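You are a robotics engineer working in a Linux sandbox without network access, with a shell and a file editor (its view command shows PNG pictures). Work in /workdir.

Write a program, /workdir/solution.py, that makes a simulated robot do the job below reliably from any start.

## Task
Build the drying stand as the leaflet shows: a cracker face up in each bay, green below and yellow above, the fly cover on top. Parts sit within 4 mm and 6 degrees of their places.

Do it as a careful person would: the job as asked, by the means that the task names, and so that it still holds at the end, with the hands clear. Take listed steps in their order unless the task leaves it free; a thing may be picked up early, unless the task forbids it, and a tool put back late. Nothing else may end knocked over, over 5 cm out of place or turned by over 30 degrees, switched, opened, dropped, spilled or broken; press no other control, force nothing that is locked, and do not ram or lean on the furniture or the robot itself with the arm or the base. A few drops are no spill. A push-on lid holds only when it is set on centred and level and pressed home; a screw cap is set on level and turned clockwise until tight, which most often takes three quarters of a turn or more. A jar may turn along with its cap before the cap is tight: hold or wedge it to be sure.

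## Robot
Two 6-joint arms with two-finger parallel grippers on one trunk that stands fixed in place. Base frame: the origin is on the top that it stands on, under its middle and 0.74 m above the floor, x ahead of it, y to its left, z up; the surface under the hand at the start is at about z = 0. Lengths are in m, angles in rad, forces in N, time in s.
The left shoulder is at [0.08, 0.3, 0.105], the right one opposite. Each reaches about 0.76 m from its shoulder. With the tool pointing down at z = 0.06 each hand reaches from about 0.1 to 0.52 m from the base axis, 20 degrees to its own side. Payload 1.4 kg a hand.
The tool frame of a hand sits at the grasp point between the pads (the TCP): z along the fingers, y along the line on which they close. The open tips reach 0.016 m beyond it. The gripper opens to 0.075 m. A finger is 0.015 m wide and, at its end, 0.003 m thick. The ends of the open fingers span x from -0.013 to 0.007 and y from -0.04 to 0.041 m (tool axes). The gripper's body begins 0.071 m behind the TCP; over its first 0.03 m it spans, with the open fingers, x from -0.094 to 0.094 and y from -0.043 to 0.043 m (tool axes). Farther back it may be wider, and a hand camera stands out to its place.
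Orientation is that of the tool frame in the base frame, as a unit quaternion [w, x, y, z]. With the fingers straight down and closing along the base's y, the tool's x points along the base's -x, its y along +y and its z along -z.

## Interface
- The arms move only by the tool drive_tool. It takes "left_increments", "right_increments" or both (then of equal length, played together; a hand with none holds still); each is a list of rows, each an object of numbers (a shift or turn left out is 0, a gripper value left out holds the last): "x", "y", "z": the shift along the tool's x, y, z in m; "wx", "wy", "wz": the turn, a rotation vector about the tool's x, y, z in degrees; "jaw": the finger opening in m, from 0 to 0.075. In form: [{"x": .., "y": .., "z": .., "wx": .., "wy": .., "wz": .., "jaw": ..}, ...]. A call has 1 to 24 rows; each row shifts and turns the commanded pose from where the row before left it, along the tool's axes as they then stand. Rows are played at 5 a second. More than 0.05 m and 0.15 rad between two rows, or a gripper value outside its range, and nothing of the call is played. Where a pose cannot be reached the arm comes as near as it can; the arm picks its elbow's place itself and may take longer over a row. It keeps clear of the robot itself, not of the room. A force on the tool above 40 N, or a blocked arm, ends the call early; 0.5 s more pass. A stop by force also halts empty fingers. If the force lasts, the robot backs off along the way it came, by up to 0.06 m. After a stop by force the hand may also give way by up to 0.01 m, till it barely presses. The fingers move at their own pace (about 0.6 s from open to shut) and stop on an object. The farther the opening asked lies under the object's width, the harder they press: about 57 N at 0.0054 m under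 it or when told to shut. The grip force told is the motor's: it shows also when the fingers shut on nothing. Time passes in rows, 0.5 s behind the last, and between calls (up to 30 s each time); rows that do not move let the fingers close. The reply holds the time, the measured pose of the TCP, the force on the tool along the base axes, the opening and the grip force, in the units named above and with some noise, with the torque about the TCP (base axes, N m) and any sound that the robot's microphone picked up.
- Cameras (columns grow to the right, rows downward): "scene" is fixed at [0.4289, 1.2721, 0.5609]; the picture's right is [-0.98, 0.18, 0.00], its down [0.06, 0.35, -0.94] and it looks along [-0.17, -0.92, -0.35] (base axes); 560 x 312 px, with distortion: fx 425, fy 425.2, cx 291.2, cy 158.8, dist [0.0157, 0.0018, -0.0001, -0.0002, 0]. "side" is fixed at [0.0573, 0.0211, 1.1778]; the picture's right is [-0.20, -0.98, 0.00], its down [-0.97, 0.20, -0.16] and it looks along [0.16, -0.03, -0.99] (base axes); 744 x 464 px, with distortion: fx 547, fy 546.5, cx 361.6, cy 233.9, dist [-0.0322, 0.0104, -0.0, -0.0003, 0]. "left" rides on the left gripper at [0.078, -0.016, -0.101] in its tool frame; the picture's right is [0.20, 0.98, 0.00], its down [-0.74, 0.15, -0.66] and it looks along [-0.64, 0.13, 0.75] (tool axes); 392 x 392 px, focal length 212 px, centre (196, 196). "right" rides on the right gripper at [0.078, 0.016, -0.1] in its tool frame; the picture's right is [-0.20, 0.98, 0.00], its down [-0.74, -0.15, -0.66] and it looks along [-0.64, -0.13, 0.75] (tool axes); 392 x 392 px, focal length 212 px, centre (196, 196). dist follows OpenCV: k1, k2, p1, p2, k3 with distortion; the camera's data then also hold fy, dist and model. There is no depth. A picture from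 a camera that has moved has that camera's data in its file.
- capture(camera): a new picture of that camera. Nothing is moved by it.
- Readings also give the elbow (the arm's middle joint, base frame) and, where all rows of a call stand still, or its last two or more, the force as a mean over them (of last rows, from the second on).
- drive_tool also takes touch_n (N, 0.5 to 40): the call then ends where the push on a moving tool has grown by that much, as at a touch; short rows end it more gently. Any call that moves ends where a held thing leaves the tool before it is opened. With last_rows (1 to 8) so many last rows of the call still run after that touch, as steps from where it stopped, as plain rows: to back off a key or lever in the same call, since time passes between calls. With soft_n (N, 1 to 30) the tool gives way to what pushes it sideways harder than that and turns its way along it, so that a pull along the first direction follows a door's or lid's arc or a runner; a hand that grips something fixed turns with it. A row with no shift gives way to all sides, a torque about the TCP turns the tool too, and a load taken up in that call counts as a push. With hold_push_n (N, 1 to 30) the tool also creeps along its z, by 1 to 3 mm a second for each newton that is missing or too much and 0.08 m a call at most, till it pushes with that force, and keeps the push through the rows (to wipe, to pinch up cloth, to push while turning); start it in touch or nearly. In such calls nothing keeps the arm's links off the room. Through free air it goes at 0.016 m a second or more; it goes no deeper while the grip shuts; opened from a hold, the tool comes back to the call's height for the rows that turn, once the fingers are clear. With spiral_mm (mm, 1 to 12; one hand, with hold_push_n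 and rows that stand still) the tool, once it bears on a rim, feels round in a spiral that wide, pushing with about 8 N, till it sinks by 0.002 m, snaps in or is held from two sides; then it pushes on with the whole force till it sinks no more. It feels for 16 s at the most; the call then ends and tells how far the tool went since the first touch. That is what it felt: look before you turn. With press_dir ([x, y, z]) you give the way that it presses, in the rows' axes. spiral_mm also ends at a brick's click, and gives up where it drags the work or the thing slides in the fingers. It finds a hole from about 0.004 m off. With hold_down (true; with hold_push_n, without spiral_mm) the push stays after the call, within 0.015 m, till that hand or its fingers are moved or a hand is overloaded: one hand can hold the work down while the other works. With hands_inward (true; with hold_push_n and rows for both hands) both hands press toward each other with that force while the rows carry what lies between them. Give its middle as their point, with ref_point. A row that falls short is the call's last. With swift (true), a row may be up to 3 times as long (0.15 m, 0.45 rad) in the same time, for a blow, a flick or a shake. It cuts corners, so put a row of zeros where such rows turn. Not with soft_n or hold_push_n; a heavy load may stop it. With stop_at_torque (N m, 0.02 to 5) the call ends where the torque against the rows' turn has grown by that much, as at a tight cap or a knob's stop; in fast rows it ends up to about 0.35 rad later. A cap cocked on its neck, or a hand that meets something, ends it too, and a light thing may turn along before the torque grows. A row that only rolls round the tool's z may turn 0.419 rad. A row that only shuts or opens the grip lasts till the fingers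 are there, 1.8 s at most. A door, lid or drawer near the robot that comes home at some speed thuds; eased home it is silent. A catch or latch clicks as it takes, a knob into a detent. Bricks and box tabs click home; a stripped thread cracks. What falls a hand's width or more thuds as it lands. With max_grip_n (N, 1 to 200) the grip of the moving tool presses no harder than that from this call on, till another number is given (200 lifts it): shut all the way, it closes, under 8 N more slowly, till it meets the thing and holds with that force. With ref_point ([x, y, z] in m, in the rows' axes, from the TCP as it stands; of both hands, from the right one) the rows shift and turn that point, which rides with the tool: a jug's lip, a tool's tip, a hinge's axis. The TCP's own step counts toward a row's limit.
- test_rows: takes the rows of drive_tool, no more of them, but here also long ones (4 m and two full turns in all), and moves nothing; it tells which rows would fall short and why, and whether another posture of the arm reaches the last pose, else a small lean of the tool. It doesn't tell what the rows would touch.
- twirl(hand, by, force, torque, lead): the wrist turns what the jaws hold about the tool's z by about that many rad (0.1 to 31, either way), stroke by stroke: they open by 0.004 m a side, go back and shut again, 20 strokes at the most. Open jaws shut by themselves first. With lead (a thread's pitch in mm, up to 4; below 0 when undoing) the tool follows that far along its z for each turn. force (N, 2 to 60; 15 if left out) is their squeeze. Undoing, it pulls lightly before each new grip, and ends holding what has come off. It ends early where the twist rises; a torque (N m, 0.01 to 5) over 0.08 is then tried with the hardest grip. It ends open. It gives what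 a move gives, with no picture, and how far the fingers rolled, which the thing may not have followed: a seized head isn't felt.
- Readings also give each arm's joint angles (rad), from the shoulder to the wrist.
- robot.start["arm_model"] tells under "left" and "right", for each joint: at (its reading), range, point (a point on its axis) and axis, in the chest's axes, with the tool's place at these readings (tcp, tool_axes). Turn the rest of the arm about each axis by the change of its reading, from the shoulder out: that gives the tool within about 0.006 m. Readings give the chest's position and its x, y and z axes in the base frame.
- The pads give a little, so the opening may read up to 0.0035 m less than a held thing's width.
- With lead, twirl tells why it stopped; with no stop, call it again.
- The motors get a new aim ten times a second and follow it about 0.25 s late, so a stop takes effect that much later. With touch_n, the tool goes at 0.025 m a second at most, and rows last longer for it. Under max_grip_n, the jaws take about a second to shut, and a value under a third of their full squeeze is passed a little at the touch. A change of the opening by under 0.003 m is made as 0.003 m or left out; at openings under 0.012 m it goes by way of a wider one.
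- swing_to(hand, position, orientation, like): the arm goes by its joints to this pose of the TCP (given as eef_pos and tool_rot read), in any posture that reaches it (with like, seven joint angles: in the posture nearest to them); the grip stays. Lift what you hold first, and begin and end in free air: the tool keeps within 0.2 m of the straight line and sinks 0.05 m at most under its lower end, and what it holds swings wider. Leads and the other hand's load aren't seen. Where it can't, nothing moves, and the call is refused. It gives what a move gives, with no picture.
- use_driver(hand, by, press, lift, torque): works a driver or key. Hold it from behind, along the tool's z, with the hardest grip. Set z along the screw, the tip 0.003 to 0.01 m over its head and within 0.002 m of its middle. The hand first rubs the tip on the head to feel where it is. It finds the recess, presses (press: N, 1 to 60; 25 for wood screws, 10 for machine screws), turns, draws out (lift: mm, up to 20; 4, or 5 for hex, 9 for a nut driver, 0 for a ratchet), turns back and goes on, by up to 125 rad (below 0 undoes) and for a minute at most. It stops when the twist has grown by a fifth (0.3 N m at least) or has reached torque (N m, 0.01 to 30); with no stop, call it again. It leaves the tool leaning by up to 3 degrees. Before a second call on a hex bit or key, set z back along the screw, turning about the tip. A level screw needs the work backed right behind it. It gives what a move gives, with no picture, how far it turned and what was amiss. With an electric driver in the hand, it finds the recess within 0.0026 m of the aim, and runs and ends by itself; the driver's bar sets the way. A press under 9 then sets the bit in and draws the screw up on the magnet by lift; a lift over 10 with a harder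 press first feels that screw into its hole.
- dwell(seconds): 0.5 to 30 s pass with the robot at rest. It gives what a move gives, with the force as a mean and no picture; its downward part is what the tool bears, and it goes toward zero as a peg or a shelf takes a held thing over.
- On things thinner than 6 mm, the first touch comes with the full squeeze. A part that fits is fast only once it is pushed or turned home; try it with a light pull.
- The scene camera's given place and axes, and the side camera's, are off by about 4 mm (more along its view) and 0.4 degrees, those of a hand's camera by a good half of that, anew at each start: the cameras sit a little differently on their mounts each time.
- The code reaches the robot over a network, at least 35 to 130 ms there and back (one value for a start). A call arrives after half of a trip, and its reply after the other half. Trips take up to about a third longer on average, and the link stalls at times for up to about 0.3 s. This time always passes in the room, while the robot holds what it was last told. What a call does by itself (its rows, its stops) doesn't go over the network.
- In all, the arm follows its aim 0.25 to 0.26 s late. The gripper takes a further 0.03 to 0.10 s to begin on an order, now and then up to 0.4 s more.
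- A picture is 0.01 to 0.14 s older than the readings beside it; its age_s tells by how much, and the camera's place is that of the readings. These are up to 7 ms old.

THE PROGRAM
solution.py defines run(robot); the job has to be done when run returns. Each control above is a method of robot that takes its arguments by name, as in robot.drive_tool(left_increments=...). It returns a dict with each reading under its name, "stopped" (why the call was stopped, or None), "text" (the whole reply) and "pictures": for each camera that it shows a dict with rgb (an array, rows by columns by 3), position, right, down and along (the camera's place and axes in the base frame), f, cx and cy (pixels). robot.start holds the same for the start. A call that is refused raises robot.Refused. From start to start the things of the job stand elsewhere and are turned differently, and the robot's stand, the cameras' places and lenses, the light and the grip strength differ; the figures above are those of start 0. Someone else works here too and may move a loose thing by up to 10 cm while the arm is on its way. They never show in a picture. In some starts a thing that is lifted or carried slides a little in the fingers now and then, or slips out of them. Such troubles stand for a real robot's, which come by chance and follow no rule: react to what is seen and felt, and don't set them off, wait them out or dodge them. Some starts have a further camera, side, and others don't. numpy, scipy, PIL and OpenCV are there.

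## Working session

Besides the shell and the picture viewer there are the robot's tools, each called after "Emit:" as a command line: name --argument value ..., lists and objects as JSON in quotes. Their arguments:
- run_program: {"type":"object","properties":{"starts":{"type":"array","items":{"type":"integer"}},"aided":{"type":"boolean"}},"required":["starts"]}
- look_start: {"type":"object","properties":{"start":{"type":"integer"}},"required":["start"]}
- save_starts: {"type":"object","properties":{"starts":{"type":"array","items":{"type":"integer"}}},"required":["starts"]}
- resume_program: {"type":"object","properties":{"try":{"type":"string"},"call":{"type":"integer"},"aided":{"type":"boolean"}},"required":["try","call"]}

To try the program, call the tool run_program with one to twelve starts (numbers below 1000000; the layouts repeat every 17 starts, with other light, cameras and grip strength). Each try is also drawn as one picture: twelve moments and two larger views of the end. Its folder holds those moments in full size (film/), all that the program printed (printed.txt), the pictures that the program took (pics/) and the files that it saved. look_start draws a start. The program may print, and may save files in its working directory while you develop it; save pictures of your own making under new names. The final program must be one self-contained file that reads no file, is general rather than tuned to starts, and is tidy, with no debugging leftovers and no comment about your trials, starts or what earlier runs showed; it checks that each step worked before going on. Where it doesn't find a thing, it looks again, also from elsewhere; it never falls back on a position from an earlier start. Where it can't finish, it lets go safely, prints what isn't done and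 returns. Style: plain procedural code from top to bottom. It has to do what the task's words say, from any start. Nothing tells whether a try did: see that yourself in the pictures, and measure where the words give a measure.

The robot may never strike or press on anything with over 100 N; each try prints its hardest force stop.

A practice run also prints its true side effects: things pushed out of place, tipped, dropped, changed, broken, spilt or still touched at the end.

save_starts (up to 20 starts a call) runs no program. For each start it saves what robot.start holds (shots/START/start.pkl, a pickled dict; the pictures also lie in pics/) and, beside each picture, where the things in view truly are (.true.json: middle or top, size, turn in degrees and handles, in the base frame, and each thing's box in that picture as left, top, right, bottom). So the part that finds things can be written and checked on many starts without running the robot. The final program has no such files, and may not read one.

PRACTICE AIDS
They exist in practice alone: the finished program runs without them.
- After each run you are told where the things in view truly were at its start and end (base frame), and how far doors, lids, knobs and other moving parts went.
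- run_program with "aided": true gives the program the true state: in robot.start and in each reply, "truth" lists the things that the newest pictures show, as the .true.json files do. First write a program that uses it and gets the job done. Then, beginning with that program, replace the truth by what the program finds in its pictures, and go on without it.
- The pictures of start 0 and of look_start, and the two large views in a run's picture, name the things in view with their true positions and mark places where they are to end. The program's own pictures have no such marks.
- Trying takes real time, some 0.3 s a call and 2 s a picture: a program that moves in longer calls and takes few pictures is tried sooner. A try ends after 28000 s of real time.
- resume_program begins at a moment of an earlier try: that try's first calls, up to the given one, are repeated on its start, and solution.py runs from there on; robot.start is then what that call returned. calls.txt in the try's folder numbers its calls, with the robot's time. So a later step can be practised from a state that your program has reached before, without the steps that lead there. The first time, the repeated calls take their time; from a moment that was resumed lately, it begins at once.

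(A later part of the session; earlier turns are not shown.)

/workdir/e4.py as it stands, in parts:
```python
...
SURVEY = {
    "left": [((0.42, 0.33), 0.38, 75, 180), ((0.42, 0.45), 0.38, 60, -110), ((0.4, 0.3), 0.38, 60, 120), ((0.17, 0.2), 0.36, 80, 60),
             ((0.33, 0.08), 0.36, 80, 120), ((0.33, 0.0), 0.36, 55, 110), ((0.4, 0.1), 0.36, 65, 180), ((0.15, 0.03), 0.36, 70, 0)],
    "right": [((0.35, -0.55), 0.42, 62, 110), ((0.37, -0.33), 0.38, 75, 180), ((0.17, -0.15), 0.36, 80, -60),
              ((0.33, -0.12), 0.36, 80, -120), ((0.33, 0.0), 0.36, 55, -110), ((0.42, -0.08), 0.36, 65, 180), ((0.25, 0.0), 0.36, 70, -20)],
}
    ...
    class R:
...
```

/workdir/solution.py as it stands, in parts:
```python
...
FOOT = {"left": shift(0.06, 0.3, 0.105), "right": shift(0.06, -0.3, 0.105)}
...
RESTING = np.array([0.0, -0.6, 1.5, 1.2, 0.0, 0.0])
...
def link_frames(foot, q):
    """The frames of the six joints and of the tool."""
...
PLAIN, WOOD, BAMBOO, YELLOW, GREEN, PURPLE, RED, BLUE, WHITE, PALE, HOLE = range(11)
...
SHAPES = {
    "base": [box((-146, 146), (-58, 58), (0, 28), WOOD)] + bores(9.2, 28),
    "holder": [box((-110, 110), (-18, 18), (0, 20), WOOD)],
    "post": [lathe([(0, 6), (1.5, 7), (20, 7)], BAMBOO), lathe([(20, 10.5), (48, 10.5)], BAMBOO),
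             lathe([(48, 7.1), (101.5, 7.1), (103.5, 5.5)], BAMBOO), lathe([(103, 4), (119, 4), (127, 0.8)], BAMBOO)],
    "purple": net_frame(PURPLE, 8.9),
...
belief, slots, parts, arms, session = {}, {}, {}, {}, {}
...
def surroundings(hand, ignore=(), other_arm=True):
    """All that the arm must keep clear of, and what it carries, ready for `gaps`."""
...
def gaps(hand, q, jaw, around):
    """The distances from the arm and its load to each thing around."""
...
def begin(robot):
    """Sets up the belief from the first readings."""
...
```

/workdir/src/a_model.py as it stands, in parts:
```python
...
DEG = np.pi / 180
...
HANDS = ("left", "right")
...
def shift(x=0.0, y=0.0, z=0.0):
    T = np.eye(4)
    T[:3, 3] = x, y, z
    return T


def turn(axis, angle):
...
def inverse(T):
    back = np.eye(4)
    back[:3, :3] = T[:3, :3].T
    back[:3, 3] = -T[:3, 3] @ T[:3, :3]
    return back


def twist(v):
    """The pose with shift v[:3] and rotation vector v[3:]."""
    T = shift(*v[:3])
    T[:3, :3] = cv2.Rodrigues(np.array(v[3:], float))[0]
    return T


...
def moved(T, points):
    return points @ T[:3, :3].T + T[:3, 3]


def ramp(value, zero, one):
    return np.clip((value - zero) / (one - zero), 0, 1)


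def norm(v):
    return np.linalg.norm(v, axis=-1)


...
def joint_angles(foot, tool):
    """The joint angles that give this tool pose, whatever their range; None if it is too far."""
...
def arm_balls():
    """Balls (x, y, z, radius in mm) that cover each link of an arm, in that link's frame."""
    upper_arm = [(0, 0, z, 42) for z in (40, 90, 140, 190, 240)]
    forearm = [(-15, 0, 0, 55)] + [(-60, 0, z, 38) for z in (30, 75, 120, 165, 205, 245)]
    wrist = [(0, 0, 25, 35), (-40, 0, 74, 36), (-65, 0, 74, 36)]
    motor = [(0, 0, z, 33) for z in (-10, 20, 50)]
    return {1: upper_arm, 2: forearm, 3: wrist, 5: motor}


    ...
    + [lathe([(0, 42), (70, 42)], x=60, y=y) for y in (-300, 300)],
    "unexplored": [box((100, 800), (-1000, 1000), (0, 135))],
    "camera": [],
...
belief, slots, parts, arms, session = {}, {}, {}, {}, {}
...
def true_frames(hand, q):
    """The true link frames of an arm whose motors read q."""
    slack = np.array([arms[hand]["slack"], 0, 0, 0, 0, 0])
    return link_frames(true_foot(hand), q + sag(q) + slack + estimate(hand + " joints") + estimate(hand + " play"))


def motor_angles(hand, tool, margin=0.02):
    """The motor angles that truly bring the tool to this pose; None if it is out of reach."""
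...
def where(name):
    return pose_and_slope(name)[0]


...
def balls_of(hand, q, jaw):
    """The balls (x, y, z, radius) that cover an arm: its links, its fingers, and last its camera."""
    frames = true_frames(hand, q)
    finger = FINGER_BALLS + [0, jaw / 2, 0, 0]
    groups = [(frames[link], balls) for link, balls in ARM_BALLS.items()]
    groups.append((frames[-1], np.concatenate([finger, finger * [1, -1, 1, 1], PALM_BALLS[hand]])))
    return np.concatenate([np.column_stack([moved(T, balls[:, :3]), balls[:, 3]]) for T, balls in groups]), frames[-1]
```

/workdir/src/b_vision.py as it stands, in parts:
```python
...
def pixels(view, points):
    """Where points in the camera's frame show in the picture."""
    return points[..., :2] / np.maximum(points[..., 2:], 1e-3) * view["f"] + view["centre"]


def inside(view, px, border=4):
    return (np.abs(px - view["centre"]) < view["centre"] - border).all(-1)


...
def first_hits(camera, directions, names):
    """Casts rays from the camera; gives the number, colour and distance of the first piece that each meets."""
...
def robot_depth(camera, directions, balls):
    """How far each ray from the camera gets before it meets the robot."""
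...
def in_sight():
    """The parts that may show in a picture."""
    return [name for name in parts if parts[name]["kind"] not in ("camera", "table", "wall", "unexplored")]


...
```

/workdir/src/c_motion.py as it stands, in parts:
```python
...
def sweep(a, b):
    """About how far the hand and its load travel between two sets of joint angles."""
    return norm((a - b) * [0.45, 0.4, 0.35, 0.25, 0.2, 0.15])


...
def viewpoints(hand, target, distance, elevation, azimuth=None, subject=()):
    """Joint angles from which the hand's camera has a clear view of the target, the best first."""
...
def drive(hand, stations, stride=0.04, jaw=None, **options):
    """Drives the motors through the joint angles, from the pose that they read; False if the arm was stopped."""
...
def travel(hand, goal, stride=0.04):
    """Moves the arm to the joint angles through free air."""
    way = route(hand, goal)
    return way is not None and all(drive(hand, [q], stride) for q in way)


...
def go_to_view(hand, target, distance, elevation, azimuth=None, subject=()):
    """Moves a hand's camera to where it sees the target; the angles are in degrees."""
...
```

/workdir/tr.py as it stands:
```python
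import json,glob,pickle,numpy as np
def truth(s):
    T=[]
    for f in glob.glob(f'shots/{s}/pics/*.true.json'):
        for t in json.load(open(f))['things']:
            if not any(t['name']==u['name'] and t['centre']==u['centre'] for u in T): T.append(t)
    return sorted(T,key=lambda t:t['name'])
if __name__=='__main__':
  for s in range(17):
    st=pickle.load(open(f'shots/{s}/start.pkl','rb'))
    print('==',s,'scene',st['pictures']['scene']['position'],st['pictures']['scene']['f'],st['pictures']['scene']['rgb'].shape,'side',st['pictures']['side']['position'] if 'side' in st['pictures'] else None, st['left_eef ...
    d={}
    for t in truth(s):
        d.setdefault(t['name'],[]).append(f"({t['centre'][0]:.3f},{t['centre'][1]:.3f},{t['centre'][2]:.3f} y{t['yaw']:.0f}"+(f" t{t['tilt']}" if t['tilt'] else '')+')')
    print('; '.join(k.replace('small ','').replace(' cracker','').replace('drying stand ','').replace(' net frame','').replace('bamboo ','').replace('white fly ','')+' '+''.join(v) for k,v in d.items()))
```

```bash
cd /workdir && cat src/c_motion.py && cat e4.py
```

```text
# ---------------------------------------------------------------------------------- planning

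def part_balls(name):
    """Small balls along the edges of a part, in its own frame."""
    points = np.concatenate([piece["edges"][:, :3] for piece in SHAPES[parts[name]["kind"]]])
    _, first = np.unique(np.floor(points / (9 * MM)), axis=0, return_index=True)
    return np.column_stack([points[first], np.full(len(first), 1 * MM)])


def surroundings(hand, ignore=(), other_arm=True):
    """All that the arm must keep clear of, and what it carries, ready for `gaps`."""
    held = [name for name in family(hand)[1:] if parts[name]["kind"] != "camera"]
    placed = [(where(name), piece) for name in parts if name not in held and name not in ignore
              for piece in SHAPES[parts[name]["kind"]] if piece["colour"] != HOLE]
    into = np.array([inverse(T @ shift(*piece["middle"]))[:3] for T, piece in placed])
    rounding = np.array([piece["rounding"] for _, piece in placed])
    half = np.array([piece["half"] for _, piece in placed]) - np.outer(rounding, (1, 1, 0))
    load = [np.column_stack([moved(inverse(where(hand)) @ where(name), balls[:, :3]), balls[:, 3]])
            for name in held if name not in ignore for balls in [part_balls(name)]]
    other = arms[OTHER[hand]]
    return dict(into=into.transpose(2, 1, 0).reshape(4, -1), half=half.T, rounding=rounding,
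                load=np.concatenate(load + [np.zeros((0, 4))]),
                other=balls_of(OTHER[hand], other["q"] if other_arm else RESTING, other["jaw"])[0])


def gaps(hand, q, jaw, around):
    """The distances from the arm and its load to each thing around."""
    balls, tool = balls_of(hand, q, jaw)
    balls = np.concatenate([balls, np.column_stack([moved(tool, around["load"][:, :3]), around["load"][:, 3]])])
    centres, radii = balls[:, :3], balls[:, 3:]
    local = (centres @ around["into"][:3] + around["into"][3]).reshape(len(balls), 3, -1)
    dx, dy, dz = (np.abs(local) - around["half"]).transpose(1, 0, 2)
    across = np.sqrt(np.maximum(dx, 0) ** 2 + np.maximum(dy, 0) ** 2) - around["rounding"]
    to_things = np.sqrt(np.maximum(across, 0) ** 2 + np.maximum(dz, 0) ** 2) - radii
    to_other = cdist(centres, around["other"][:, :3]) - radii - around["other"][:, 3]
    to_itself = cdist(centres[ALL_LINKS:], centres[:LONG_LINKS]) - radii[ALL_LINKS:] - radii[:LONG_LINKS, 0]
    to_clutter = session["clutter"].query(centres, distance_upper_bound=0.1)[0] - radii[:, 0] - 8 * MM
    return np.concatenate([to_things.min(0), [to_other.min() - 0.015, to_itself.min(), min(to_clutter.min(), 1)]])


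def sweep(a, b):
    """About how far the hand and its load travel between two sets of joint angles."""
    return norm((a - b) * [0.45, 0.4, 0.35, 0.25, 0.2, 0.15])


def route(hand, goal):
    """Joint angles to pass through so that the arm reaches the goal untouched; None if no way is found."""
    start, jaw, around = arms[hand]["q"], arms[hand]["jaw"], surroundings(hand)
    ends = [(q, gaps(hand, q, jaw, around)) for q in (start, goal)]

    def free(a, b):
        count = int(sweep(a, b) / 0.012) + 2
        for s in session["random"].permutation(count) / (count - 1):
            q = a + s * (b - a)
            need = np.min([np.minimum(0.018, gap - 1.5 * MM + 0.1 * sweep(q, end)) for end, gap in ends], axis=0)
            if (gaps(hand, q, jaw, around) < need).any():
                return False
        return True

    if free(start, goal):
        return [goal]
    share = session["random"].uniform(-0.1, 1.1, (400, 1))
    vias = start + share * (goal - start) + session["random"].normal(size=(400, 6)) * (
        np.linspace(0.05, 0.9, 400)[:, None] * [0.6, 0.7, 0.8, 0.7, 0.5, 0.7])
    vias = np.clip(vias, LOWEST + 0.06, HIGHEST - 0.06)
    from_start, to_goal = [], []
    for via in sorted(vias, key=lambda q: sweep(start, q) + sweep(q, goal)):
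        if gaps(hand, via, jaw, around).min() < 0.018:
            continue
        onward, backward = free(via, goal), free(start, via)
        if onward and backward:
            return [via, goal]
        pairs = [(via, q) for q in to_goal if backward] + [(q, via) for q in from_start if onward]
        for a, b in sorted(pairs, key=lambda pair: sweep(*pair))[:2]:
            if free(a, b):
                return [a, b, goal]
        from_start += [via] * backward
        to_goal += [via] * onward
    return None


def viewpoints(hand, target, distance, elevation, azimuth=None, subject=()):
    """Joint angles from which the hand's camera has a clear view of the target, the best first."""
    random, mount, options = session["random"], inverse(where(hand + " camera")) @ where(hand), []
    for wide in np.linspace(0.2, 1.6, 1200):
        off = random.normal(size=3) * wide
        up, far = elevation + 15 * DEG * off[0], distance * np.exp(0.2 * abs(off[1]) - 0.05)
        side = random.uniform(-np.pi, np.pi) if azimuth is None else azimuth + 35 * DEG * off[2]
        aim = shift(*target) @ turn(Z, side) @ turn(Y, -np.pi / 2 - up) @ shift(z=-far)
        camera = aim @ turn(Z, random.uniform(-np.pi, np.pi)) @ turn(X, -19 * DEG)
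        q = motor_angles(hand, camera @ mount, 0.08)
        if q is not None:
            cost = off[0] ** 2 + off[1] ** 2 + (azimuth is not None) * off[2] ** 2 + 1.5 * sweep(q, arms[hand]["q"])
            options.append((cost, q, camera))
    around, blockers = surroundings(hand), [name for name in in_sight() if name not in subject]
    for _, q, camera in sorted(options, key=lambda option: option[0]):
        if gaps(hand, q, arms[hand]["jaw"], around).min() > 0.02:
            seen = moved(inverse(camera), np.array([target]))
            sight = seen / norm(seen)
            depth = min(first_hits(camera, sight, blockers)[2][0], robot_depth(camera, sight, around["other"])[0])
            if depth > norm(seen[0]) - 0.025:
                yield q


# ---------------------------------------------------------------------------------- moving

def take_readings(reply):
    for hand in HANDS:
        w, *axis = reply[hand + "_tool_rot"]
        rotation = 2 * np.arctan2(norm(axis), w) * np.array(axis) / norm(axis)
        note_tool(hand, twist([*reply[hand + "_eef_pos"], *rotation]))
        arms[hand].update(jaw=reply[hand + "_gripper_width"], force=np.array(reply[hand + "_ft_force"]))


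def note_tool(hand, tool):
    """Records the tool pose as the motors read it. Readings that barely differ count as the same posture."""
    q, arm = joint_angles(FOOT[hand], tool), dict(arms[hand])
    arm["slack"] = np.clip(arm["slack"] - (q[0] - arm["q"][0]), -BACKLASH, BACKLASH)
    arm["posture"] += sweep(q, arm["q"]) > 4 * MM
    arms[hand] = dict(arm, q=q, tool=tool)


def drive(hand, stations, stride=0.04, jaw=None, **options):
    """Drives the motors through the joint angles, from the pose that they read; False if the arm was stopped."""
    q, tools = arms[hand]["q"], [arms[hand]["tool"]]
    for station in stations:
        count = int(max(sweep(q, station) / stride, np.abs(station - q).sum() / 0.4)) + 1
        while True:
            leg = [link_frames(FOOT[hand], q + (station - q) * (i + 1) / count)[-1] for i in range(count)]
            steps = np.array([untwist(inverse(a) @ b) for a, b in zip(tools[-1:] + leg, leg)])
            if norm(steps[:, :3]).max() < stride and norm(steps[:, 3:]).max() < 3.4 * stride:
                break
            count += 1
        q, tools = station, tools + leg
    rows = [dict(zip(("x", "y", "z", "wx", "wy", "wz"), map(float, untwist(inverse(a) @ b) / [1, 1, 1, DEG, DEG, DEG])))
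            for a, b in zip(tools, tools[1:])] + [{}]
    if jaw is not None:
        rows[0]["jaw"] = float(jaw)
    for first in range(0, len(rows), 24):
        reply = session["robot"].drive_tool(**{hand + "_increments": rows[first:first + 24]}, **options)
        take_readings(reply)
        if reply["stopped"]:
            print(f"The {hand} arm was stopped: {reply['stopped']}")
            return False
    return True


def travel(hand, goal, stride=0.04):
    """Moves the arm to the joint angles through free air."""
    way = route(hand, goal)
    return way is not None and all(drive(hand, [q], stride) for q in way)


def capture(hand):
    picture = session["robot"].capture(camera=hand)["pictures"][hand]
    note_tool(hand, camera_pose(picture) @ inverse(parts[hand + " camera"]["anchor"]))
    return dict(develop(picture), camera=hand + " camera", arms=dict(arms))


def camera_pose(picture):
    left, _, right = np.linalg.svd(np.column_stack([picture["right"], picture["down"], picture["along"]]))
    T = shift(*picture["position"])
    T[:3, :3] = left @ right
    return T


def go_to_view(hand, target, distance, elevation, azimuth=None, subject=()):
    """Moves a hand's camera to where it sees the target; the angles are in degrees."""
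    side = None if azimuth is None else azimuth * DEG
    for _, q in zip(range(4), viewpoints(hand, target, distance, elevation * DEG, side, subject)):
        if travel(hand, q):
            return True
    return False


def begin(robot):
    """Sets up the belief from the first readings."""
    for store in (belief, slots, parts, arms, session):
        store.clear()
    belief.update(x=np.zeros(0), P=np.zeros((0, 0)))
    session.update(robot=robot, random=np.random.default_rng(0), clutter=cKDTree([[9, 9, 9]]))
    for hand in HANDS:
        arms[hand] = dict(q=np.zeros(6), slack=0.0, posture=0)
        session["posture", hand] = None
        believe(hand + " foot", np.array([8 * MM, 3 * MM, 2 * MM, 0.2 * DEG, 0.25 * DEG, 0]),
                [0, 0, -2.2 * MM, 0, -1 * DEG, 0])
        believe(hand + " joints", np.array([0.4, 0.35, 0.5, 2.2, 1.4, 3]) * DEG, np.array([0, 0.1, 0.5, 0, 0, 0]) * DEG)
        believe(hand + " play", np.zeros(6))
    take_readings(robot.start)
    for hand in HANDS:
        mount = inverse(arms[hand]["tool"]) @ camera_pose(robot.start["pictures"][hand])
        parts[hand + " camera"] = dict(kind="camera", on=hand, anchor=mount)
        believe(hand + " camera", spread(1.8, 3, 0.2, 0.2))
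    note_part("table", None, shift())
    note_part("trunk", None, shift())
    note_part("unexplored", None, shift())
    note_part("wall 0", None, shift(0.51) @ turn(Y, 20 * DEG))
    note_part("wall 1", None, shift(y=-0.44) @ turn(Z, -np.pi / 2))


import pickle,time
SURVEY = {
    "left": [((0.42, 0.33), 0.38, 75, 180), ((0.42, 0.45), 0.38, 60, -110), ((0.4, 0.3), 0.38, 60, 120), ((0.17, 0.2), 0.36, 80, 60),
             ((0.33, 0.08), 0.36, 80, 120), ((0.33, 0.0), 0.36, 55, 110), ((0.4, 0.1), 0.36, 65, 180), ((0.15, 0.03), 0.36, 70, 0)],
    "right": [((0.35, -0.55), 0.42, 62, 110), ((0.37, -0.33), 0.38, 75, 180), ((0.17, -0.15), 0.36, 80, -60),
              ((0.33, -0.12), 0.36, 80, -120), ((0.33, 0.0), 0.36, 55, -110), ((0.42, -0.08), 0.36, 65, 180), ((0.25, 0.0), 0.36, 70, -20)],
}
def run(robot):
    t0=time.time(); begin(robot); truth=list(robot.start['truth']); pics=[]
    cap=robot.capture
    class R:
        drive_tool=staticmethod(robot.drive_tool)
        @staticmethod
        def capture(camera):
            r=cap(camera=camera); truth.extend(r['truth']); pics.append(r['pictures'][camera]); return r
    session['robot']=R
    for hand in HANDS:
        T=arms[hand]['tool']; z=T[2,3]
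        st=[joint_angles(FOOT[hand], shift(z=(0.2-z)*s)@T@turn(Y,-25*DEG*s)) for s in (0.25,0.5,0.75,1)]
        print(hand,np.round(st[-1],2))
        drive(hand,st); drive(hand,[arms[hand]['q']],jaw=0.004); print(travel(hand,RESTING))
    views=[]
    for hand in HANDS:
        for (x,y),d,el,az in SURVEY[hand]:
            t=time.process_time(); ok=go_to_view(hand,(x,y,0.02),d,el,az,['unexplored']); t=time.process_time()-t
            if ok: views.append(capture(hand))
            c=where(hand+' camera')[:3,3]; v=c-[x,y,0.02]
            print(hand,ok,round(t,1),np.round(c,2),round(norm(v),2),round(np.arcsin(v[2]/norm(v))/DEG),round(np.arctan2(v[1],v[0])/DEG),np.round(arms[hand]['q'],1))
        travel(hand,RESTING)
    pickle.dump(dict(start=robot.start,views=[dict(pic=p,camera=v['camera'],arms=v['arms']) for p,v in zip(pics,views)],truth=truth),open('survey.pkl','wb'))
    print('real',time.time()-t0)
```

View /workdir/start0/pics/000_side.png

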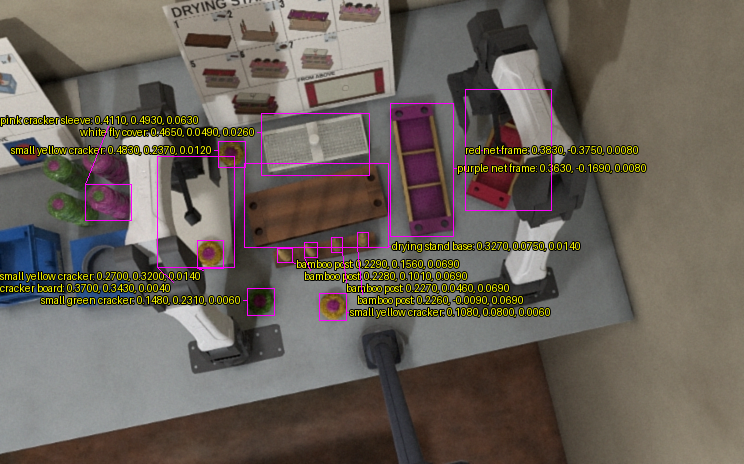

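View /workdir/start0/pics/000_scene.png

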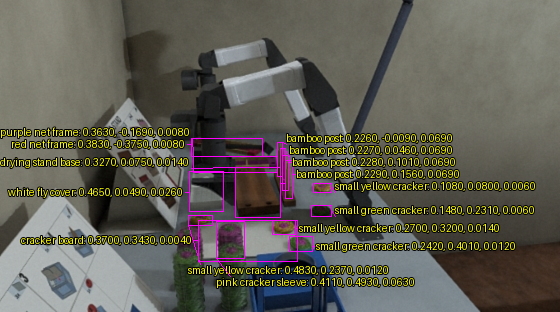

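```bash
cd /workdir && python3 tr.py | head -80; cat runs/005_start3/printed.txt | head -40; ls runs/005_start3 shots/3 shots/3/pics; cat mont.py
```

```text
== 0 scene [0.4289 1.2721 0.5609] 425.0 (312, 560, 3) side [0.0573 0.0211 1.1778] [0.3936, 0.2963, 0.1114] [0.3967, -0.297, 0.1187] [0.08, 0.2998, 0.0]
post (0.229,0.156,0.069 y-91)(0.228,0.101,0.069 y-91)(0.227,0.046,0.069 y-91)(0.226,-0.009,0.069 y-91); cracker board (0.370,0.343,0.004 y-96); base (0.327,0.075,0.014 y-88); pink sleeve (0.411,0.493,0.063 y-90); purple (0.363,-0.169,0.008 y-3); red (0.383,-0.375,0.008 y146); green (0.242,0.401,0.012 y-59 t13)(0.148,0.231,0.006 y118)(0.502,0.386,0.013 y159 t15); yellow (0.270,0.320,0.014 y174)(0.108,0.080,0.006 y12)(0.483,0.237,0.012 y117 t12); cover (0.465,0.049,0.026 y90)
== 1 scene [-0.5215  0.923   0.4675] 425.0 (312, 560, 3) side [-0.5566  0.8194  1.405 ] [0.3965, 0.2967, 0.1102] [0.3974, -0.297, 0.1187] [0.08, 0.2998, 0.0]
post (0.193,0.031,0.069 y-85)(0.198,-0.024,0.069 y-85)(0.203,-0.078,0.069 y-85)(0.209,-0.133,0.069 y-85); cracker board (0.362,0.227,0.004 y-86); base (0.331,-0.044,0.014 y-91); pink sleeve (0.411,0.393,0.063 y-90); purple (0.375,-0.266,0.008 y1); red (0.428,-0.480,0.008 y-136); green (0.239,0.282,0.014 y105)(0.119,0.108,0.006 y103)(0.577,0.282,0.006 y35); yellow (0.348,0.276,0.014 y-36)(0.365,0.184,0.014 y14)(0.457,0.130,0.011 y-158 t10); cover (0.478,-0.040,0.026 y-90)
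== 2 scene [-0.7121  0.7166  0.6837] 425.0 (312, 560, 3) side [-0.0231  0.4236  0.9868] [0.3985, 0.2968, 0.1481] [0.397, -0.2973, 0.1181] [0.08, 0.2998, 0.0]
post (0.142,-0.094,0.069 y-92)(0.140,-0.149,0.069 y-92)(0.138,-0.204,0.069 y-92)(0.137,-0.259,0.069 y-92); base (0.286,-0.190,0.014 y-90); green sleeve (0.361,0.325,0.063 y-90)(0.443,0.325,0.063 y-90); purple (0.139,-0.462,0.008 y16); red (0.340,-0.644,0.008 y2); green (0.241,0.165,0.012 y4 t14)(0.219,0.049,0.014 y-4)(0.502,0.084,0.006 y91); yellow (0.114,0.010,0.006 y-155)(0.077,0.126,0.006 y-178)(0.402,-0.023,0.013 y114 t14); cover (0.431,-0.195,0.026 y-90)
== 3 scene [-0.4938  0.5922  0.4531] 425.0 (312, 560, 3) side [0.0218 0.517  0.9734] [0.3976, 0.2969, 0.1096] [0.3981, -0.2963, 0.1178] [0.08, 0.2998, 0.0]
post (0.192,-0.081,0.069 y-82)(0.200,-0.135,0.069 y-82)(0.208,-0.190,0.069 y-82)(0.215,-0.244,0.069 y-82); base (0.333,-0.149,0.014 y-94); green sleeve (0.411,0.375,0.063 y-90); pink sleeve (0.411,0.293,0.063 y-90); purple (0.346,-0.369,0.008 y1); red (0.396,-0.541,0.008 y165); green (0.082,0.158,0.006 y-120)(0.364,0.200,0.014 y163)(0.518,0.207,0.012 y-73 t13); yellow (0.277,0.057,0.014 y-104)(0.110,-0.014,0.006 y-84)(0.487,0.053,0.014 y-107); cover (0.478,-0.140,0.026 y-90)
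== 4 scene [-0.2497  0.6963  0.5599] 425.0 (312, 560, 3) side [-0.2039  0.6047  1.2744] [0.3978, 0.297, 0.1099] [0.3978, -0.2969, 0.1179] [0.08, 0.2999, 0.0]
post (0.234,0.018,0.069 y-105)(0.220,-0.035,0.069 y-105)(0.206,-0.088,0.069 y-105)(0.191,-0.142,0.069 y-105); cracker board (0.359,0.215,0.004 y-84); base (0.345,-0.049,0.014 y-89); pink sleeve (0.411,0.393,0.063 y-90); purple (0.289,-0.282,0.008 y-9); red (0.478,-0.479,0.008 y29); green (0.247,0.290,0.013 y-82 t15)(0.355,0.258,0.014 y-14)(0.445,0.309,0.014 y-130 t17); yellow (0.107,0.104,0.006 y-173)(0.363,0.172,0.014 y16)(0.461,0.154,0.014 y-102); cover (0.478,-0.040,0.026 y-90)
== 5 scene [-0.4437  0.5896  0.493 ] 425.0 (312, 560, 3) side [-0.361   1.0257  1.3982] [0.3968, 0.2969, 0.1072] [0.3976, -0.2967, 0.1184] [0.08, 0.2998, 0.0]
post (0.243,-0.061,0.069 y-92)(0.242,-0.116,0.069 y-92)(0.240,-0.171,0.069 y-92)(0.238,-0.226,0.069 y-92); base (0.340,-0.156,0.014 y-91); green sleeve (0.411,0.375,0.063 y-90); pink sleeve (0.411,0.293,0.063 y-90); purple (0.308,-0.399,0.008 y11); red (0.395,-0.553,0.008 y2); green (0.118,-0.093,0.006 y43)(0.371,0.181,0.014 y-23)(0.480,0.217,0.014 y115 t17); yellow (0.121,0.064,0.006 y68)(0.332,0.091,0.014 y-129)(0.466,0.035,0.011 y-150 t11); cover (0.482,-0.161,0.026 y-88)
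== 6 scene [-0.3984  1.0035  0.5475] 425.0 (312, 560, 3) side [-0.1531 -0.1824  1.531 ] [0.3963, 0.2966, 0.1102] [0.3967, -0.2963, 0.1189] [0.08, 0.2998, 0.0]
post (0.221,-0.113,0.069 y-110)(0.202,-0.165,0.069 y-110)(0.184,-0.217,0.069 y-110)(0.165,-0.269,0.069 y-110); base (0.334,-0.139,0.014 y-90); green sleeve (0.411,0.375,0.063 y-90); pink sleeve (0.411,0.293,0.063 y-90); purple (0.360,-0.395,0.008 y0); red (0.476,-0.572,0.008 y-162); green (0.299,0.197,0.013 y-21 t16)(0.054,0.119,0.006 y-19)(0.453,0.205,0.013 y-137 t16); yellow (0.165,0.002,0.006 y23)(0.362,0.071,0.014 y13)(0.447,0.076,0.014 y83); cover (0.469,-0.172,0.026 y85)
== 7 scene [0.526  1.16   0.6751] 425.0 (312, 560, 3) side [-0.0914  0.4395  0.948 ] [0.3977, 0.2963, 0.1086] [0.3982, -0.2967, 0.1168] [0.08, 0.2998, 0.0]
post (0.228,0.143,0.069 y-90)(0.228,0.088,0.069 y-90)(0.228,0.033,0.069 y-90)(0.228,-0.022,0.069 y-90); cracker board (0.368,0.328,0.004 y-86); base (0.325,0.048,0.014 y-92); pink sleeve (0.411,0.493,0.063 y-90); purple (0.338,-0.176,0.008 y-5); red (0.342,-0.378,0.008 y-32); green (0.548,0.359,0.006 y-169)(0.149,0.208,0.006 y-151)(0.453,0.339,0.014 y33); yellow (0.144,0.084,0.006 y-35)(0.371,0.325,0.014 y-7)(0.490,0.239,0.011 y87 t11); cover (0.481,0.038,0.026 y-92)
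== 8 scene [-0.3618  0.6855  0.4554] 425.0 (312, 560, 3) side [-0.1705  0.7545  1.1833] [0.398, 0.2963, 0.1072] [0.3972, -0.2969, 0.1182] [0.08, 0.2998, 0.0]
post (0.184,0.094,0.069 y-80)(0.193,0.040,0.069 y-80)(0.203,-0.014,0.069 y-80)(0.212,-0.068,0.069 y-80); cracker board (0.371,0.343,0.004 y-85); base (0.337,0.052,0.014 y-87); pink sleeve (0.411,0.493,0.063 y-90); purple (0.376,-0.168,0.008 y0); red (0.313,-0.314,0.008 y9); green (0.234,0.352,0.011 y159 t12)(0.341,0.393,0.014 y30)(0.612,0.399,0.006 y102); yellow (0.365,0.286,0.014 y-160)(0.078,0.156,0.006 y155)(0.480,0.258,0.012 y171 t12); cover (0.476,0.042,0.026 y-88)
== 9 scene [-0.5195  0.8819  0.4225] 425.0 (312, 560, 3) side [-0.6537  0.9983  1.069 ] [0.3973, 0.2969, 0.1098] [0.3981, -0.2965, 0.1178] [0.08, 0.2998, 0.0]
post (0.175,0.098,0.069 y-79)(0.185,0.044,0.069 y-79)(0.196,-0.010,0.069 y-79)(0.206,-0.064,0.069 y-79); cracker board (0.375,0.212,0.004 y-94); base (0.338,-0.055,0.014 y-95); pink sleeve (0.411,0.393,0.063 y-90); purple (0.351,-0.304,0.008 y5); red (0.253,-0.482,0.008 y-22); green (0.294,0.262,0.014 y-94)(0.404,0.236,0.014 y168)(0.512,0.240,0.012 y-35 t12); yellow (0.155,0.191,0.006 y-124)(0.346,0.152,0.014 y-140)(0.487,0.134,0.014 y93); cover (0.478,-0.040,0.026 y-90)
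== 10 scene [0.521  0.9358 0.5662] 341.5 (312, 560, 3) side [-0.0616  0.8229  0.7377] [0.3989, 0.2967, 0.1105] [0.3979, -0.2969, 0.1174] [0.08, 0.2998, 0.0]
post (0.233,0.223,0.069 y-90)(0.233,0.168,0.069 y-90)(0.233,0.113,0.069 y-90)(0.233,0.058,0.069 y-90); cracker board (0.356,0.422,0.004 y-90); base (0.347,0.169,0.014 y-92); post holder (0.233,0.141,0.010 y-90); purple (0.354,-0.083,0.008 y2); red (0.342,-0.270,0.008 y-29); green (0.142,0.411,0.006 y-17)(0.289,0.485,0.014 y-76)(0.573,0.419,0.006 y-55); yellow (0.157,0.260,0.006 y-11)(0.148,0.093,0.006 y-126)(0.483,0.353,0.013 y-154 t15); cover (0.473,0.156,0.026 y-89)
== 11 scene [-0.3467  0.7745  0.5159] 425.0 (312, 560, 3) side [-0.0517 -0.3037  1.137 ] [0.3981, 0.2972, 0.1121] [0.3947, -0.2971, 0.121] [0.08, 0.2999, 0.0]
post (0.184,0.122,0.069 y-88)(0.186,0.067,0.069 y-88)(0.188,0.013,0.069 y-88)(0.190,-0.042,0.069 y-88); cracker board (0.322,0.339,0.004 y-79); base (0.350,0.040,0.014 y-90); pink sleeve (0.411,0.493,0.063 y-90); purple (0.362,-0.193,0.008 y11); red (0.403,-0.382,0.008 y158); green (0.170,0.365,0.010 y167 t9)(0.277,0.414,0.014 y-95)(0.521,0.326,0.006 y107); yellow (0.188,0.276,0.011 y44 t10)(0.404,0.421,0.014 y95)(0.425,0.277,0.014 y-155); cover (0.480,0.053,0.026 y-92)
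== 12 scene [0.2964 0.7957 0.4368] 425.0 (312, 560, 3) side [-0.638   0.7519  1.3472] [0.3968, 0.2967, 0.1103] [0.3963, -0.2966, 0.1193] [0.08, 0.2998, 0.0]
post (0.224,0.072,0.069 y-87)(0.227,0.017,0.069 y-87)(0.229,-0.038,0.069 y-87)(0.232,-0.093,0.069 y-87); cracker board (0.362,0.227,0.004 y-90); base (0.343,-0.047,0.014 y-86); pink sleeve (0.411,0.393,0.063 y-90); purple (0.370,-0.269,0.008 y-3); red (0.347,-0.489,0.008 y-58); green (0.305,0.286,0.014 y-170)(0.548,0.261,0.006 y-91)(0.405,0.277,0.014 y114); yellow (0.125,-0.142,0.006 y19)(0.288,0.184,0.014 y-4)(0.160,0.238,0.006 y-120); cover (0.478,-0.040,0.026 y-90)
== 13 scene [-0.6905  0.9244  0.5932] 425.0 (312, 560, 3) side [-0.4393  1.2965  1.1667] [0.3976, 0.2971, 0.1102] [0.3966, -0.2969, 0.1184] [0.08, 0.2998, 0.0]
post (0.164,0.160,0.069 y-86)(0.169,0.105,0.069 y-86)(0.173,0.050,0.069 y-86)(0.177,-0.004,0.069 y-86); cracker board (0.319,0.389,0.004 y-92); base (0.276,0.126,0.014 y-89); pink sleeve (0.361,0.543,0.063 y-90); purple (0.296,-0.102,0.008 y-3); red (0.277,-0.298,0.008 y-162); green (0.139,0.415,0.006 y-31)(0.320,0.432,0.014 y-22)(0.227,0.433,0.014 y-14); yellow (0.447,0.406,0.013 y5 t15)(0.031,0.142,0.006 y-17)(0.410,0.292,0.012 y-108 t12); cover (0.416,0.092,0.026 y-92)
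== 14 scene [-0.8352  1.1306  0.6303] 425.0 (312, 560, 3) side [-0.099   0.7851  1.0923] [0.3964, 0.2969, 0.1112] [0.3967, -0.297, 0.1196] [0.08, 0.2999, 0.0]
post (0.245,0.031,0.069 y-96)(0.239,-0.023,0.069 y-96)(0.233,-0.078,0.069 y-96)(0.227,-0.133,0.069 y-96); cracker board (0.356,0.222,0.004 y-90); base (0.356,-0.024,0.014 y-90); pink sleeve (0.411,0.393,0.063 y-90); purple (0.320,-0.299,0.008 y6); red (0.362,-0.493,0.008 y163); green (0.227,0.280,0.013 y-134 t14)(0.163,0.122,0.006 y-25)(0.558,0.296,0.006 y-35); yellow (0.152,-0.047,0.006 y125)(0.356,0.179,0.014 y10)(0.403,0.266,0.014 y48); cover (0.478,-0.040,0.026 y-90)
== 15 scene [-0.4101  0.6051  0.3759] 425.0 (312, 560, 3) side [-0.9264  1.3818  1.3896] [0.3964, 0.2965, 0.1093] [0.3976, -0.2968, 0.117] [0.08, 0.2998, 0.0]
post (0.229,-0.111,0.069 y-113)(0.208,-0.161,0.069 y-113)(0.187,-0.212,0.069 y-113)(0.165,-0.263,0.069 y-112); base (0.332,-0.152,0.014 y-90); green sleeve (0.411,0.375,0.063 y-90); pink sleeve (0.411,0.293,0.063 y-90); purple (0.322,-0.368,0.008 y-179); red (0.439,-0.588,0.008 y45); green (0.351,0.159,0.014 y-96)(0.064,0.127,0.006 y-118)(0.451,0.216,0.012 y-93 t12); yellow (0.271,0.079,0.014 y-60)(0.538,0.125,0.006 y62)(0.082,-0.096,0.006 y104); cover (0.465,-0.134,0.026 y-94)
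== 16 scene [0.0062 0.9122 0.3991] 425.0 (312, 560, 3) side [-0.1951  0.4989  0.878 ] [0.397, 0.2963, 0.1097] [0.3973, -0.2965, 0.1179] [0.08, 0.2998, 0.0]
post (0.250,0.171,0.069 y-92)(0.248,0.116,0.069 y-92)(0.247,0.061,0.069 y-92)(0.245,0.006,0.069 y-92); cracker board (0.314,0.346,0.004 y-95); base (0.352,0.054,0.014 y-92); pink sleeve (0.411,0.493,0.063 y-90); purple (0.372,-0.169,0.008 y-4); red (0.290,-0.328,0.008 y-15); green (0.199,0.376,0.014 y143)(0.317,0.389,0.014 y-25)(0.537,0.393,0.006 y-8); yellow (0.116,0.064,0.006 y-98)(0.280,0.305,0.014 y-13)(0.394,0.296,0.014 y75); cover (0.479,0.029,0.026 y-89)
left [-0.01  0.07  1.46  1.19 -0.   -0.01]
False
right [ 0.01  0.09  1.44  1.21 -0.    0.01]
False
left False 0.1 [0.28 0.28 0.26] 0.28 59 -160 [-0.   0.1  1.5  1.2 -0.  -0. ]
left False 0.1 [0.28 0.28 0.26] 0.32 48 -129 [-0.   0.1  1.5  1.2 -0.  -0. ]
left False 0.1 [0.28 0.28 0.26] 0.27 64 -170 [-0.   0.1  1.5  1.2 -0.  -0. ]
left False 0.1 [0.28 0.28 0.26] 0.28 60 35 [-0.   0.1  1.5  1.2 -0.  -0. ]
left False 0.1 [0.28 0.28 0.26] 0.32 49 103 [-0.   0.1  1.5  1.2 -0.  -0. ]
left False 0.2 [0.28 0.28 0.26] 0.37 40 100 [-0.   0.1  1.5  1.2 -0.  -0. ]
left False 0.1 [0.28 0.28 0.26] 0.32 48 123 [-0.   0.1  1.5  1.2 -0.  -0. ]
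left False 0.1 [0.28 0.28 0.26] 0.37 40 62 [-0.   0.1  1.5  1.2 -0.  -0. ]
right False 0.1 [ 0.28 -0.28  0.26] 0.37 41 104 [ 0.   0.1  1.4  1.2 -0.   0. ]
right False 0.1 [ 0.28 -0.28  0.26] 0.26 68 151 [ 0.   0.1  1.4  1.2 -0.   0. ]
right False 0.1 [ 0.28 -0.28  0.26] 0.3 54 -49 [ 0.   0.1  1.4  1.2 -0.   0. ]
right False 0.1 [ 0.28 -0.28  0.26] 0.29 55 -106 [ 0.   0.1  1.4  1.2 -0.   0. ]
right False 0.2 [ 0.28 -0.28  0.26] 0.37 40 -99 [ 0.   0.1  1.4  1.2 -0.   0. ]
right False 0.1 [ 0.28 -0.28  0.26] 0.34 45 -124 [ 0.   0.1  1.4  1.2 -0.   0. ]
right False 0.1 [ 0.28 -0.28  0.26] 0.37 41 -83 [ 0.   0.1  1.4  1.2 -0.   0. ]
real 5.63841986656189
runs/005_start3:
calls.txt
film
film.png
pics
printed.txt
solution.py
survey.pkl

shots/3:
pics
start.pkl

shots/3/pics:
000_left.json
000_left.png
000_left.true.json
000_right.json
000_right.png
000_right.true.json
000_scene.json
000_scene.png
000_scene.true.json
000_side.json
000_side.png
000_side.true.json
import sys, cv2, numpy as np
def mont(ims, cols, out, scale=1.0):
    ims=[cv2.imread(i) if isinstance(i,str) else i for i in ims]
    ims=[cv2.resize(i,None,fx=scale,fy=scale,interpolation=cv2.INTER_CUBIC if scale>1 else cv2.INTER_AREA) for i in ims]
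    h=max(i.shape[0] for i in ims); w=max(i.shape[1] for i in ims)
    rows=(len(ims)+cols-1)//cols
    M=np.zeros((rows*h,cols*w,3),np.uint8)
    for k,i in enumerate(ims):
        r,c=divmod(k,cols); M[r*h:r*h+i.shape[0],c*w:c*w+i.shape[1]]=i
    cv2.imwrite(out,M)
if __name__=='__main__':
    mont(sys.argv[4:],int(sys.argv[2]),sys.argv[1],float(sys.argv[3]))
```

```bash
cd /workdir && cat > mk.py <<'E'
import sys,glob
src=''.join(open(f).read() for f in sorted(glob.glob('src/*.py')))
for extra in sys.argv[1:]:
    src+='\n\n'+open(extra).read()
open('solution.py','w').write(src)
E
cat > lib.py <<'E'
import os
os.environ['OMP_NUM_THREADS']=os.environ['OPENBLAS_NUM_THREADS']='1'
import glob as _g, pickle, time, json, sys
for _f in sorted(_g.glob('/workdir/src/*.py')):
    exec(compile(open(_f).read(),_f,'exec'))
np.set_printoptions(precision=3,suppress=True,linewidth=200)
class Stub:
    def __init__(s,start): s.start=start
E
cat > t1.py <<'E'
exec(open('lib.py').read())
st=pickle.load(open('shots/3/start.pkl','rb'))
begin(Stub(st))
names=[n for n in parts for p in SHAPES[parts[n]['kind']] if p['colour']!=HOLE]+['other','self','clutter']
for q in (np.array([0,0.1,1.5,1.2,0,0]),RESTING):
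    g=gaps('left',q,0.004,surroundings('left'))
    print(list(zip(names,g.round(3))))
    print(link_frames(FOOT['left'],q)[-1])
E
python3 t1.py
```

```text
[('table', np.float64(0.101)), ('trunk', np.float64(0.226)), ('trunk', np.float64(0.235)), ('trunk', np.float64(0.473)), ('trunk', np.float64(0.089)), ('trunk', np.float64(0.521)), ('trunk', np.float64(0.031)), ('unexplored', np.float64(-0.024)), ('wall 0', np.float64(0.138)), ('wall 1', np.float64(0.685)), ('other', np.float64(0.471)), ('self', np.float64(0.112)), ('clutter', np.float64(1.0))]
[[-0.942  0.     0.335  0.392]
 [ 0.     1.     0.     0.3  ]
 [-0.335  0.    -0.942  0.179]
 [ 0.     0.     0.     1.   ]]
[('table', np.float64(0.094)), ('trunk', np.float64(0.218)), ('trunk', np.float64(0.216)), ('trunk', np.float64(0.471)), ('trunk', np.float64(0.082)), ('trunk', np.float64(0.52)), ('trunk', np.float64(0.024)), ('unexplored', np.float64(0.001)), ('wall 0', np.float64(0.335)), ('wall 1', np.float64(0.684)), ('other', np.float64(0.476)), ('self', np.float64(0.112)), ('clutter', np.float64(1.0))]
[[-0.505  0.     0.863  0.271]
 [ 0.     1.     0.     0.3  ]
 [-0.863  0.    -0.505  0.363]
 [ 0.     0.     0.     1.   ]]
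```

```bash
cd /workdir && sed -i 's/for z in (40, 90, 140, 190, 240)\]/for z in (75, 115, 155, 195, 240)]/; s/"unexplored": \[box((100, 800)/"unexplored": [box((190, 800)/' src/a_model.py && python3 t1.py && cat > fake.py <<'E'
class Fake:
    """kinematic stand-in: moves exactly, no pictures"""
    def __init__(s,start):
        s.start=start; s.calls=0; s.rows=0
        s.T={}; s.jaw={}
        for h in HANDS:
            w,*a=start[h+'_tool_rot']; s.T[h]=twist([*start[h+'_eef_pos'],*(2*np.arctan2(norm(a),w)*np.array(a)/norm(a))]); s.jaw[h]=0.075
    def reply(s):
        from scipy.spatial.transform import Rotation as R
        r=dict(stopped=None,text='')
        for h in HANDS:
            x,y,z,w=R.from_matrix(s.T[h][:3,:3]).as_quat()
            r.update({h+'_eef_pos':s.T[h][:3,3],h+'_tool_rot':[w,x,y,z],h+'_gripper_width':s.jaw[h],h+'_ft_force':[0,0,0]})
        return r
    def drive_tool(s,**k):
        s.calls+=1
        for h in HANDS:
            for r in k.get(h+'_increments',[]):
                s.rows+=1
                s.T[h]=s.T[h]@twist([r.get(a,0) for a in 'xyz']+[r.get('w'+a,0)*DEG for a in 'xyz']); s.jaw[h]=r.get('jaw',s.jaw[h])
        return s.reply()
E
cat > t2.py <<'E'
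exec(open('lib.py').read()); exec(open('fake.py').read())
exec(open('e4.py').read().split('def run')[0])
st=pickle.load(open('shots/3/start.pkl','rb'))
rb=Fake(st); begin(rb)
for hand in HANDS:
    T=arms[hand]['tool']; z=T[2,3]
    st=[joint_angles(FOOT[hand], shift(z=(0.2-z)*s)@T@turn(Y,-25*DEG*s)) for s in (0.25,0.5,0.75,1)]
    drive(hand,st); drive(hand,[arms[hand]['q']],jaw=0.004); print(travel(hand,RESTING))
for hand in HANDS:
    for (x,y),d,el,az in SURVEY[hand]:
        t=time.process_time(); ok=go_to_view(hand,(x,y,0.02),d,el,az,['unexplored']); t=time.process_time()-t
        c=where(hand+' camera')[:3,3]; v=c-[x,y,0.02]
        print(hand,(x,y,d,el,az),ok,round(t,1),np.round(c,2),round(norm(v),2),round(np.arcsin(v[2]/norm(v))/DEG),round(np.arctan2(v[1],v[0])/DEG),np.round(arms[hand]['q'],1))
    travel(hand,RESTING)
print(rb.calls,rb.rows)
E
python3 t2.py
```

```text
[('table', np.float64(0.136)), ('trunk', np.float64(0.237)), ('trunk', np.float64(0.235)), ('trunk', np.float64(0.483)), ('trunk', np.float64(0.124)), ('trunk', np.float64(0.527)), ('trunk', np.float64(0.066)), ('unexplored', np.float64(0.027)), ('wall 0', np.float64(0.138)), ('wall 1', np.float64(0.685)), ('other', np.float64(0.471)), ('self', np.float64(0.112)), ('clutter', np.float64(1.0))]
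[[-0.942  0.     0.335  0.392]
 [ 0.     1.     0.     0.3  ]
 [-0.335  0.    -0.942  0.179]
 [ 0.     0.     0.     1.   ]]
[('table', np.float64(0.122)), ('trunk', np.float64(0.222)), ('trunk', np.float64(0.216)), ('trunk', np.float64(0.479)), ('trunk', np.float64(0.11)), ('trunk', np.float64(0.524)), ('trunk', np.float64(0.052)), ('unexplored', np.float64(0.114)), ('wall 0', np.float64(0.335)), ('wall 1', np.float64(0.684)), ('other', np.float64(0.476)), ('self', np.float64(0.112)), ('clutter', np.float64(1.0))]
[[-0.505  0.     0.863  0.271]
 [ 0.     1.     0.     0.3  ]
 [-0.863  0.    -0.505  0.363]
 [ 0.     0.     0.     1.   ]]
True
True
left (0.42, 0.33, 0.38, 75, 180) True 0.1 [0.33 0.33 0.37] 0.36 75 -178 [ 0.6 -0.3  1.8  1.3  0.5 -1.6]
left (0.42, 0.45, 0.38, 60, -110) True 0.1 [0.37 0.3  0.35] 0.36 64 -110 [ 0.4 -0.2  1.6  1.3  0.  -1.7]
left (0.4, 0.3, 0.38, 60, 120) True 0.1 [0.27 0.43 0.34] 0.37 60 136 [ 1.1 -0.3  2.1  1.4  0.9 -1.5]
left (0.17, 0.2, 0.36, 80, 60) False 0.1 [0.27 0.43 0.34] 0.41 52 66 [ 1.1 -0.3  2.1  1.4  0.9 -1.5]
left (0.33, 0.08, 0.36, 80, 120) True 0.1 [0.29 0.16 0.35] 0.34 75 114 [-0.  -0.1  1.8  1.4  0.6 -1.4]
left (0.33, 0.0, 0.36, 55, 110) True 0.1 [0.26 0.18 0.32] 0.35 58 111 [ 0.  -0.1  2.   1.1  0.9 -1.1]
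left (0.4, 0.1, 0.36, 65, 180) True 0.1 [0.27 0.11 0.35] 0.36 68 177 [-0.2 -0.3  1.8  1.2  0.3 -1.6]
left (0.15, 0.03, 0.36, 70, 0) True 0.1 [0.25 0.27 0.25] 0.34 42 68 [-0.6 -0.6  2.   1.4  0.4  1.8]
right (0.35, -0.55, 0.42, 62, 110) True 0.1 [ 0.26 -0.2   0.27] 0.44 35 105 [ 0.2 -0.6  1.9  1.4  0.6  1.8]
right (0.37, -0.33, 0.38, 75, 180) True 0.1 [ 0.26 -0.38  0.37] 0.37 71 -154 [ 0.3 -0.5  1.8  1.5  0.3 -1.9]
right (0.17, -0.15, 0.36, 80, -60) False 0.1 [ 0.26 -0.38  0.37] 0.43 55 -69 [ 0.3 -0.5  1.8  1.5  0.3 -1.9]
right (0.33, -0.12, 0.36, 80, -120) True 0.1 [ 0.29 -0.19  0.36] 0.35 76 -118 [ 1.  -0.3  1.8  1.4  0.3 -1.9]
right (0.33, 0.0, 0.36, 55, -110) True 0.1 [ 0.27 -0.18  0.31] 0.34 57 -110 [ 1.1 -0.3  1.9  1.1  0.3 -1.4]
right (0.42, -0.08, 0.36, 65, 180) True 0.1 [ 0.28 -0.07  0.34] 0.35 66 175 [ 1.2 -0.   1.8  1.2  0.8 -1.9]
right (0.25, 0.0, 0.36, 70, -20) True 0.1 [ 0.32 -0.1   0.36] 0.36 70 -57 [ 0.3 -0.1  1.8  1.4 -0.7  2. ]
24 272
```

```bash
cd /workdir && python3 - <<'E'
s=open('src/c_motion.py').read()
a=s.index('def viewpoints'); b=s.index('# ---------------------------------------------------------------------------------- moving')
s=s[:a]+'''def viewpoints(hand, target, distance, elevation, azimuth=None, subject=()):
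    """Joint angles from which the hand's camera has a clear view of the target, the best first."""
    random, mount, options = session["random"], inverse(where(hand + " camera")) @ where(hand), []
    for wide in np.linspace(0.2, 1.6, 2500):
        off = random.normal(size=5) * wide
        up, far = elevation + 15 * DEG * off[0], distance * np.exp(0.2 * off[1] if off[1] > 0 else 0.1 * off[1])
        side = random.uniform(-np.pi, np.pi) if azimuth is None else azimuth + 35 * DEG * off[2]
        aim = shift(*target) @ turn(Z, side) @ turn(Y, -np.pi / 2 - up) @ shift(z=-far)
        camera = (aim @ turn(Z, random.uniform(-np.pi, np.pi)) @ turn(Y, 28 * DEG * np.tanh(off[3] / 2))
                  @ turn(X, (20 * np.tanh(off[4] / 2) - 14) * DEG))
        q = motor_angles(hand, camera @ mount, 0.08)
        if q is not None:
            off[2] *= azimuth is not None
            options.append((off @ off + 1.5 * sweep(q, arms[hand]["q"]), q, camera))
    around, blockers = surroundings(hand), [name for name in in_sight() if name not in subject]
    for _, q, camera in sorted(options, key=lambda option: option[0]):
        if gaps(hand, q, arms[hand]["jaw"], around).min() > 0.02:
            seen = moved(inverse(camera), np.array([target]))
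            sight, robot = seen / norm(seen), np.concatenate([around["other"], balls_of(hand, q, arms[hand]["jaw"])[0]])
            if min(first_hits(camera, sight, blockers)[2][0], robot_depth(camera, sight, robot)[0]) > norm(seen[0]) - 0.025:
                yield q


'''+s[b:]
open('src/c_motion.py','w').write(s)
E
cat > t3.py <<'E'
# greedy survey posture search
exec(open('lib.py').read()); exec(open('fake.py').read())
st=pickle.load(open('shots/3/start.pkl','rb'))
rb=Fake(st); begin(rb)
for h in HANDS: arms[h].update(q=RESTING.copy(),jaw=0.004)
rng=np.random.default_rng(1)
xs,ys=np.arange(0.0,0.66,0.03),np.arange(-0.8,0.58,0.03)
P=np.stack(np.meshgrid(xs,ys,[0.01],indexing='ij'),-1).reshape(-1,3)
view=dict(f=212.,centre=np.array([195.5,195.5]))
C=[]
for h in HANDS:
    around=surroundings(h); mount=inverse(where(h))@where(h+' camera'); n=0
    while n<5000:
        q=rng.uniform([-1.6,-1.2,0.8,0.3,-1.4,-1.95],[1.6,0.8,2.85,1.45,1.4,1.95]).round(1)
        cam=true_frames(h,q)[-1]@mount
        if cam[2,2]>-0.4 or cam[2,3]<0.25: continue
        if gaps(h,q,0.004,around).min()<0.025: continue
        n+=1
        seen=moved(inverse(cam),P); px=pixels(view,seen); d=norm(seen)
        ok=inside(view,px,12)&(seen[:,2]>0.03)
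        balls=np.concatenate([balls_of(h,q,0.004)[0],around['other']])
        w=np.zeros(len(P)); i=np.flatnonzero(ok)
        if len(i):
            w[i]=(robot_depth(cam,seen[i]/d[i,None],balls)>d[i])*ramp((cam[2,3]-0.01)/d[i],0.35,0.8)*ramp(d[i],0.8,0.4)
        C.append((h,q,cam,w))
pickle.dump((C,P,xs,ys),open('t3.pkl','wb'))
E
time python3 t3.py
```

```text
real	0m29.803s
user	0m28.882s
sys	0m0.887s
```

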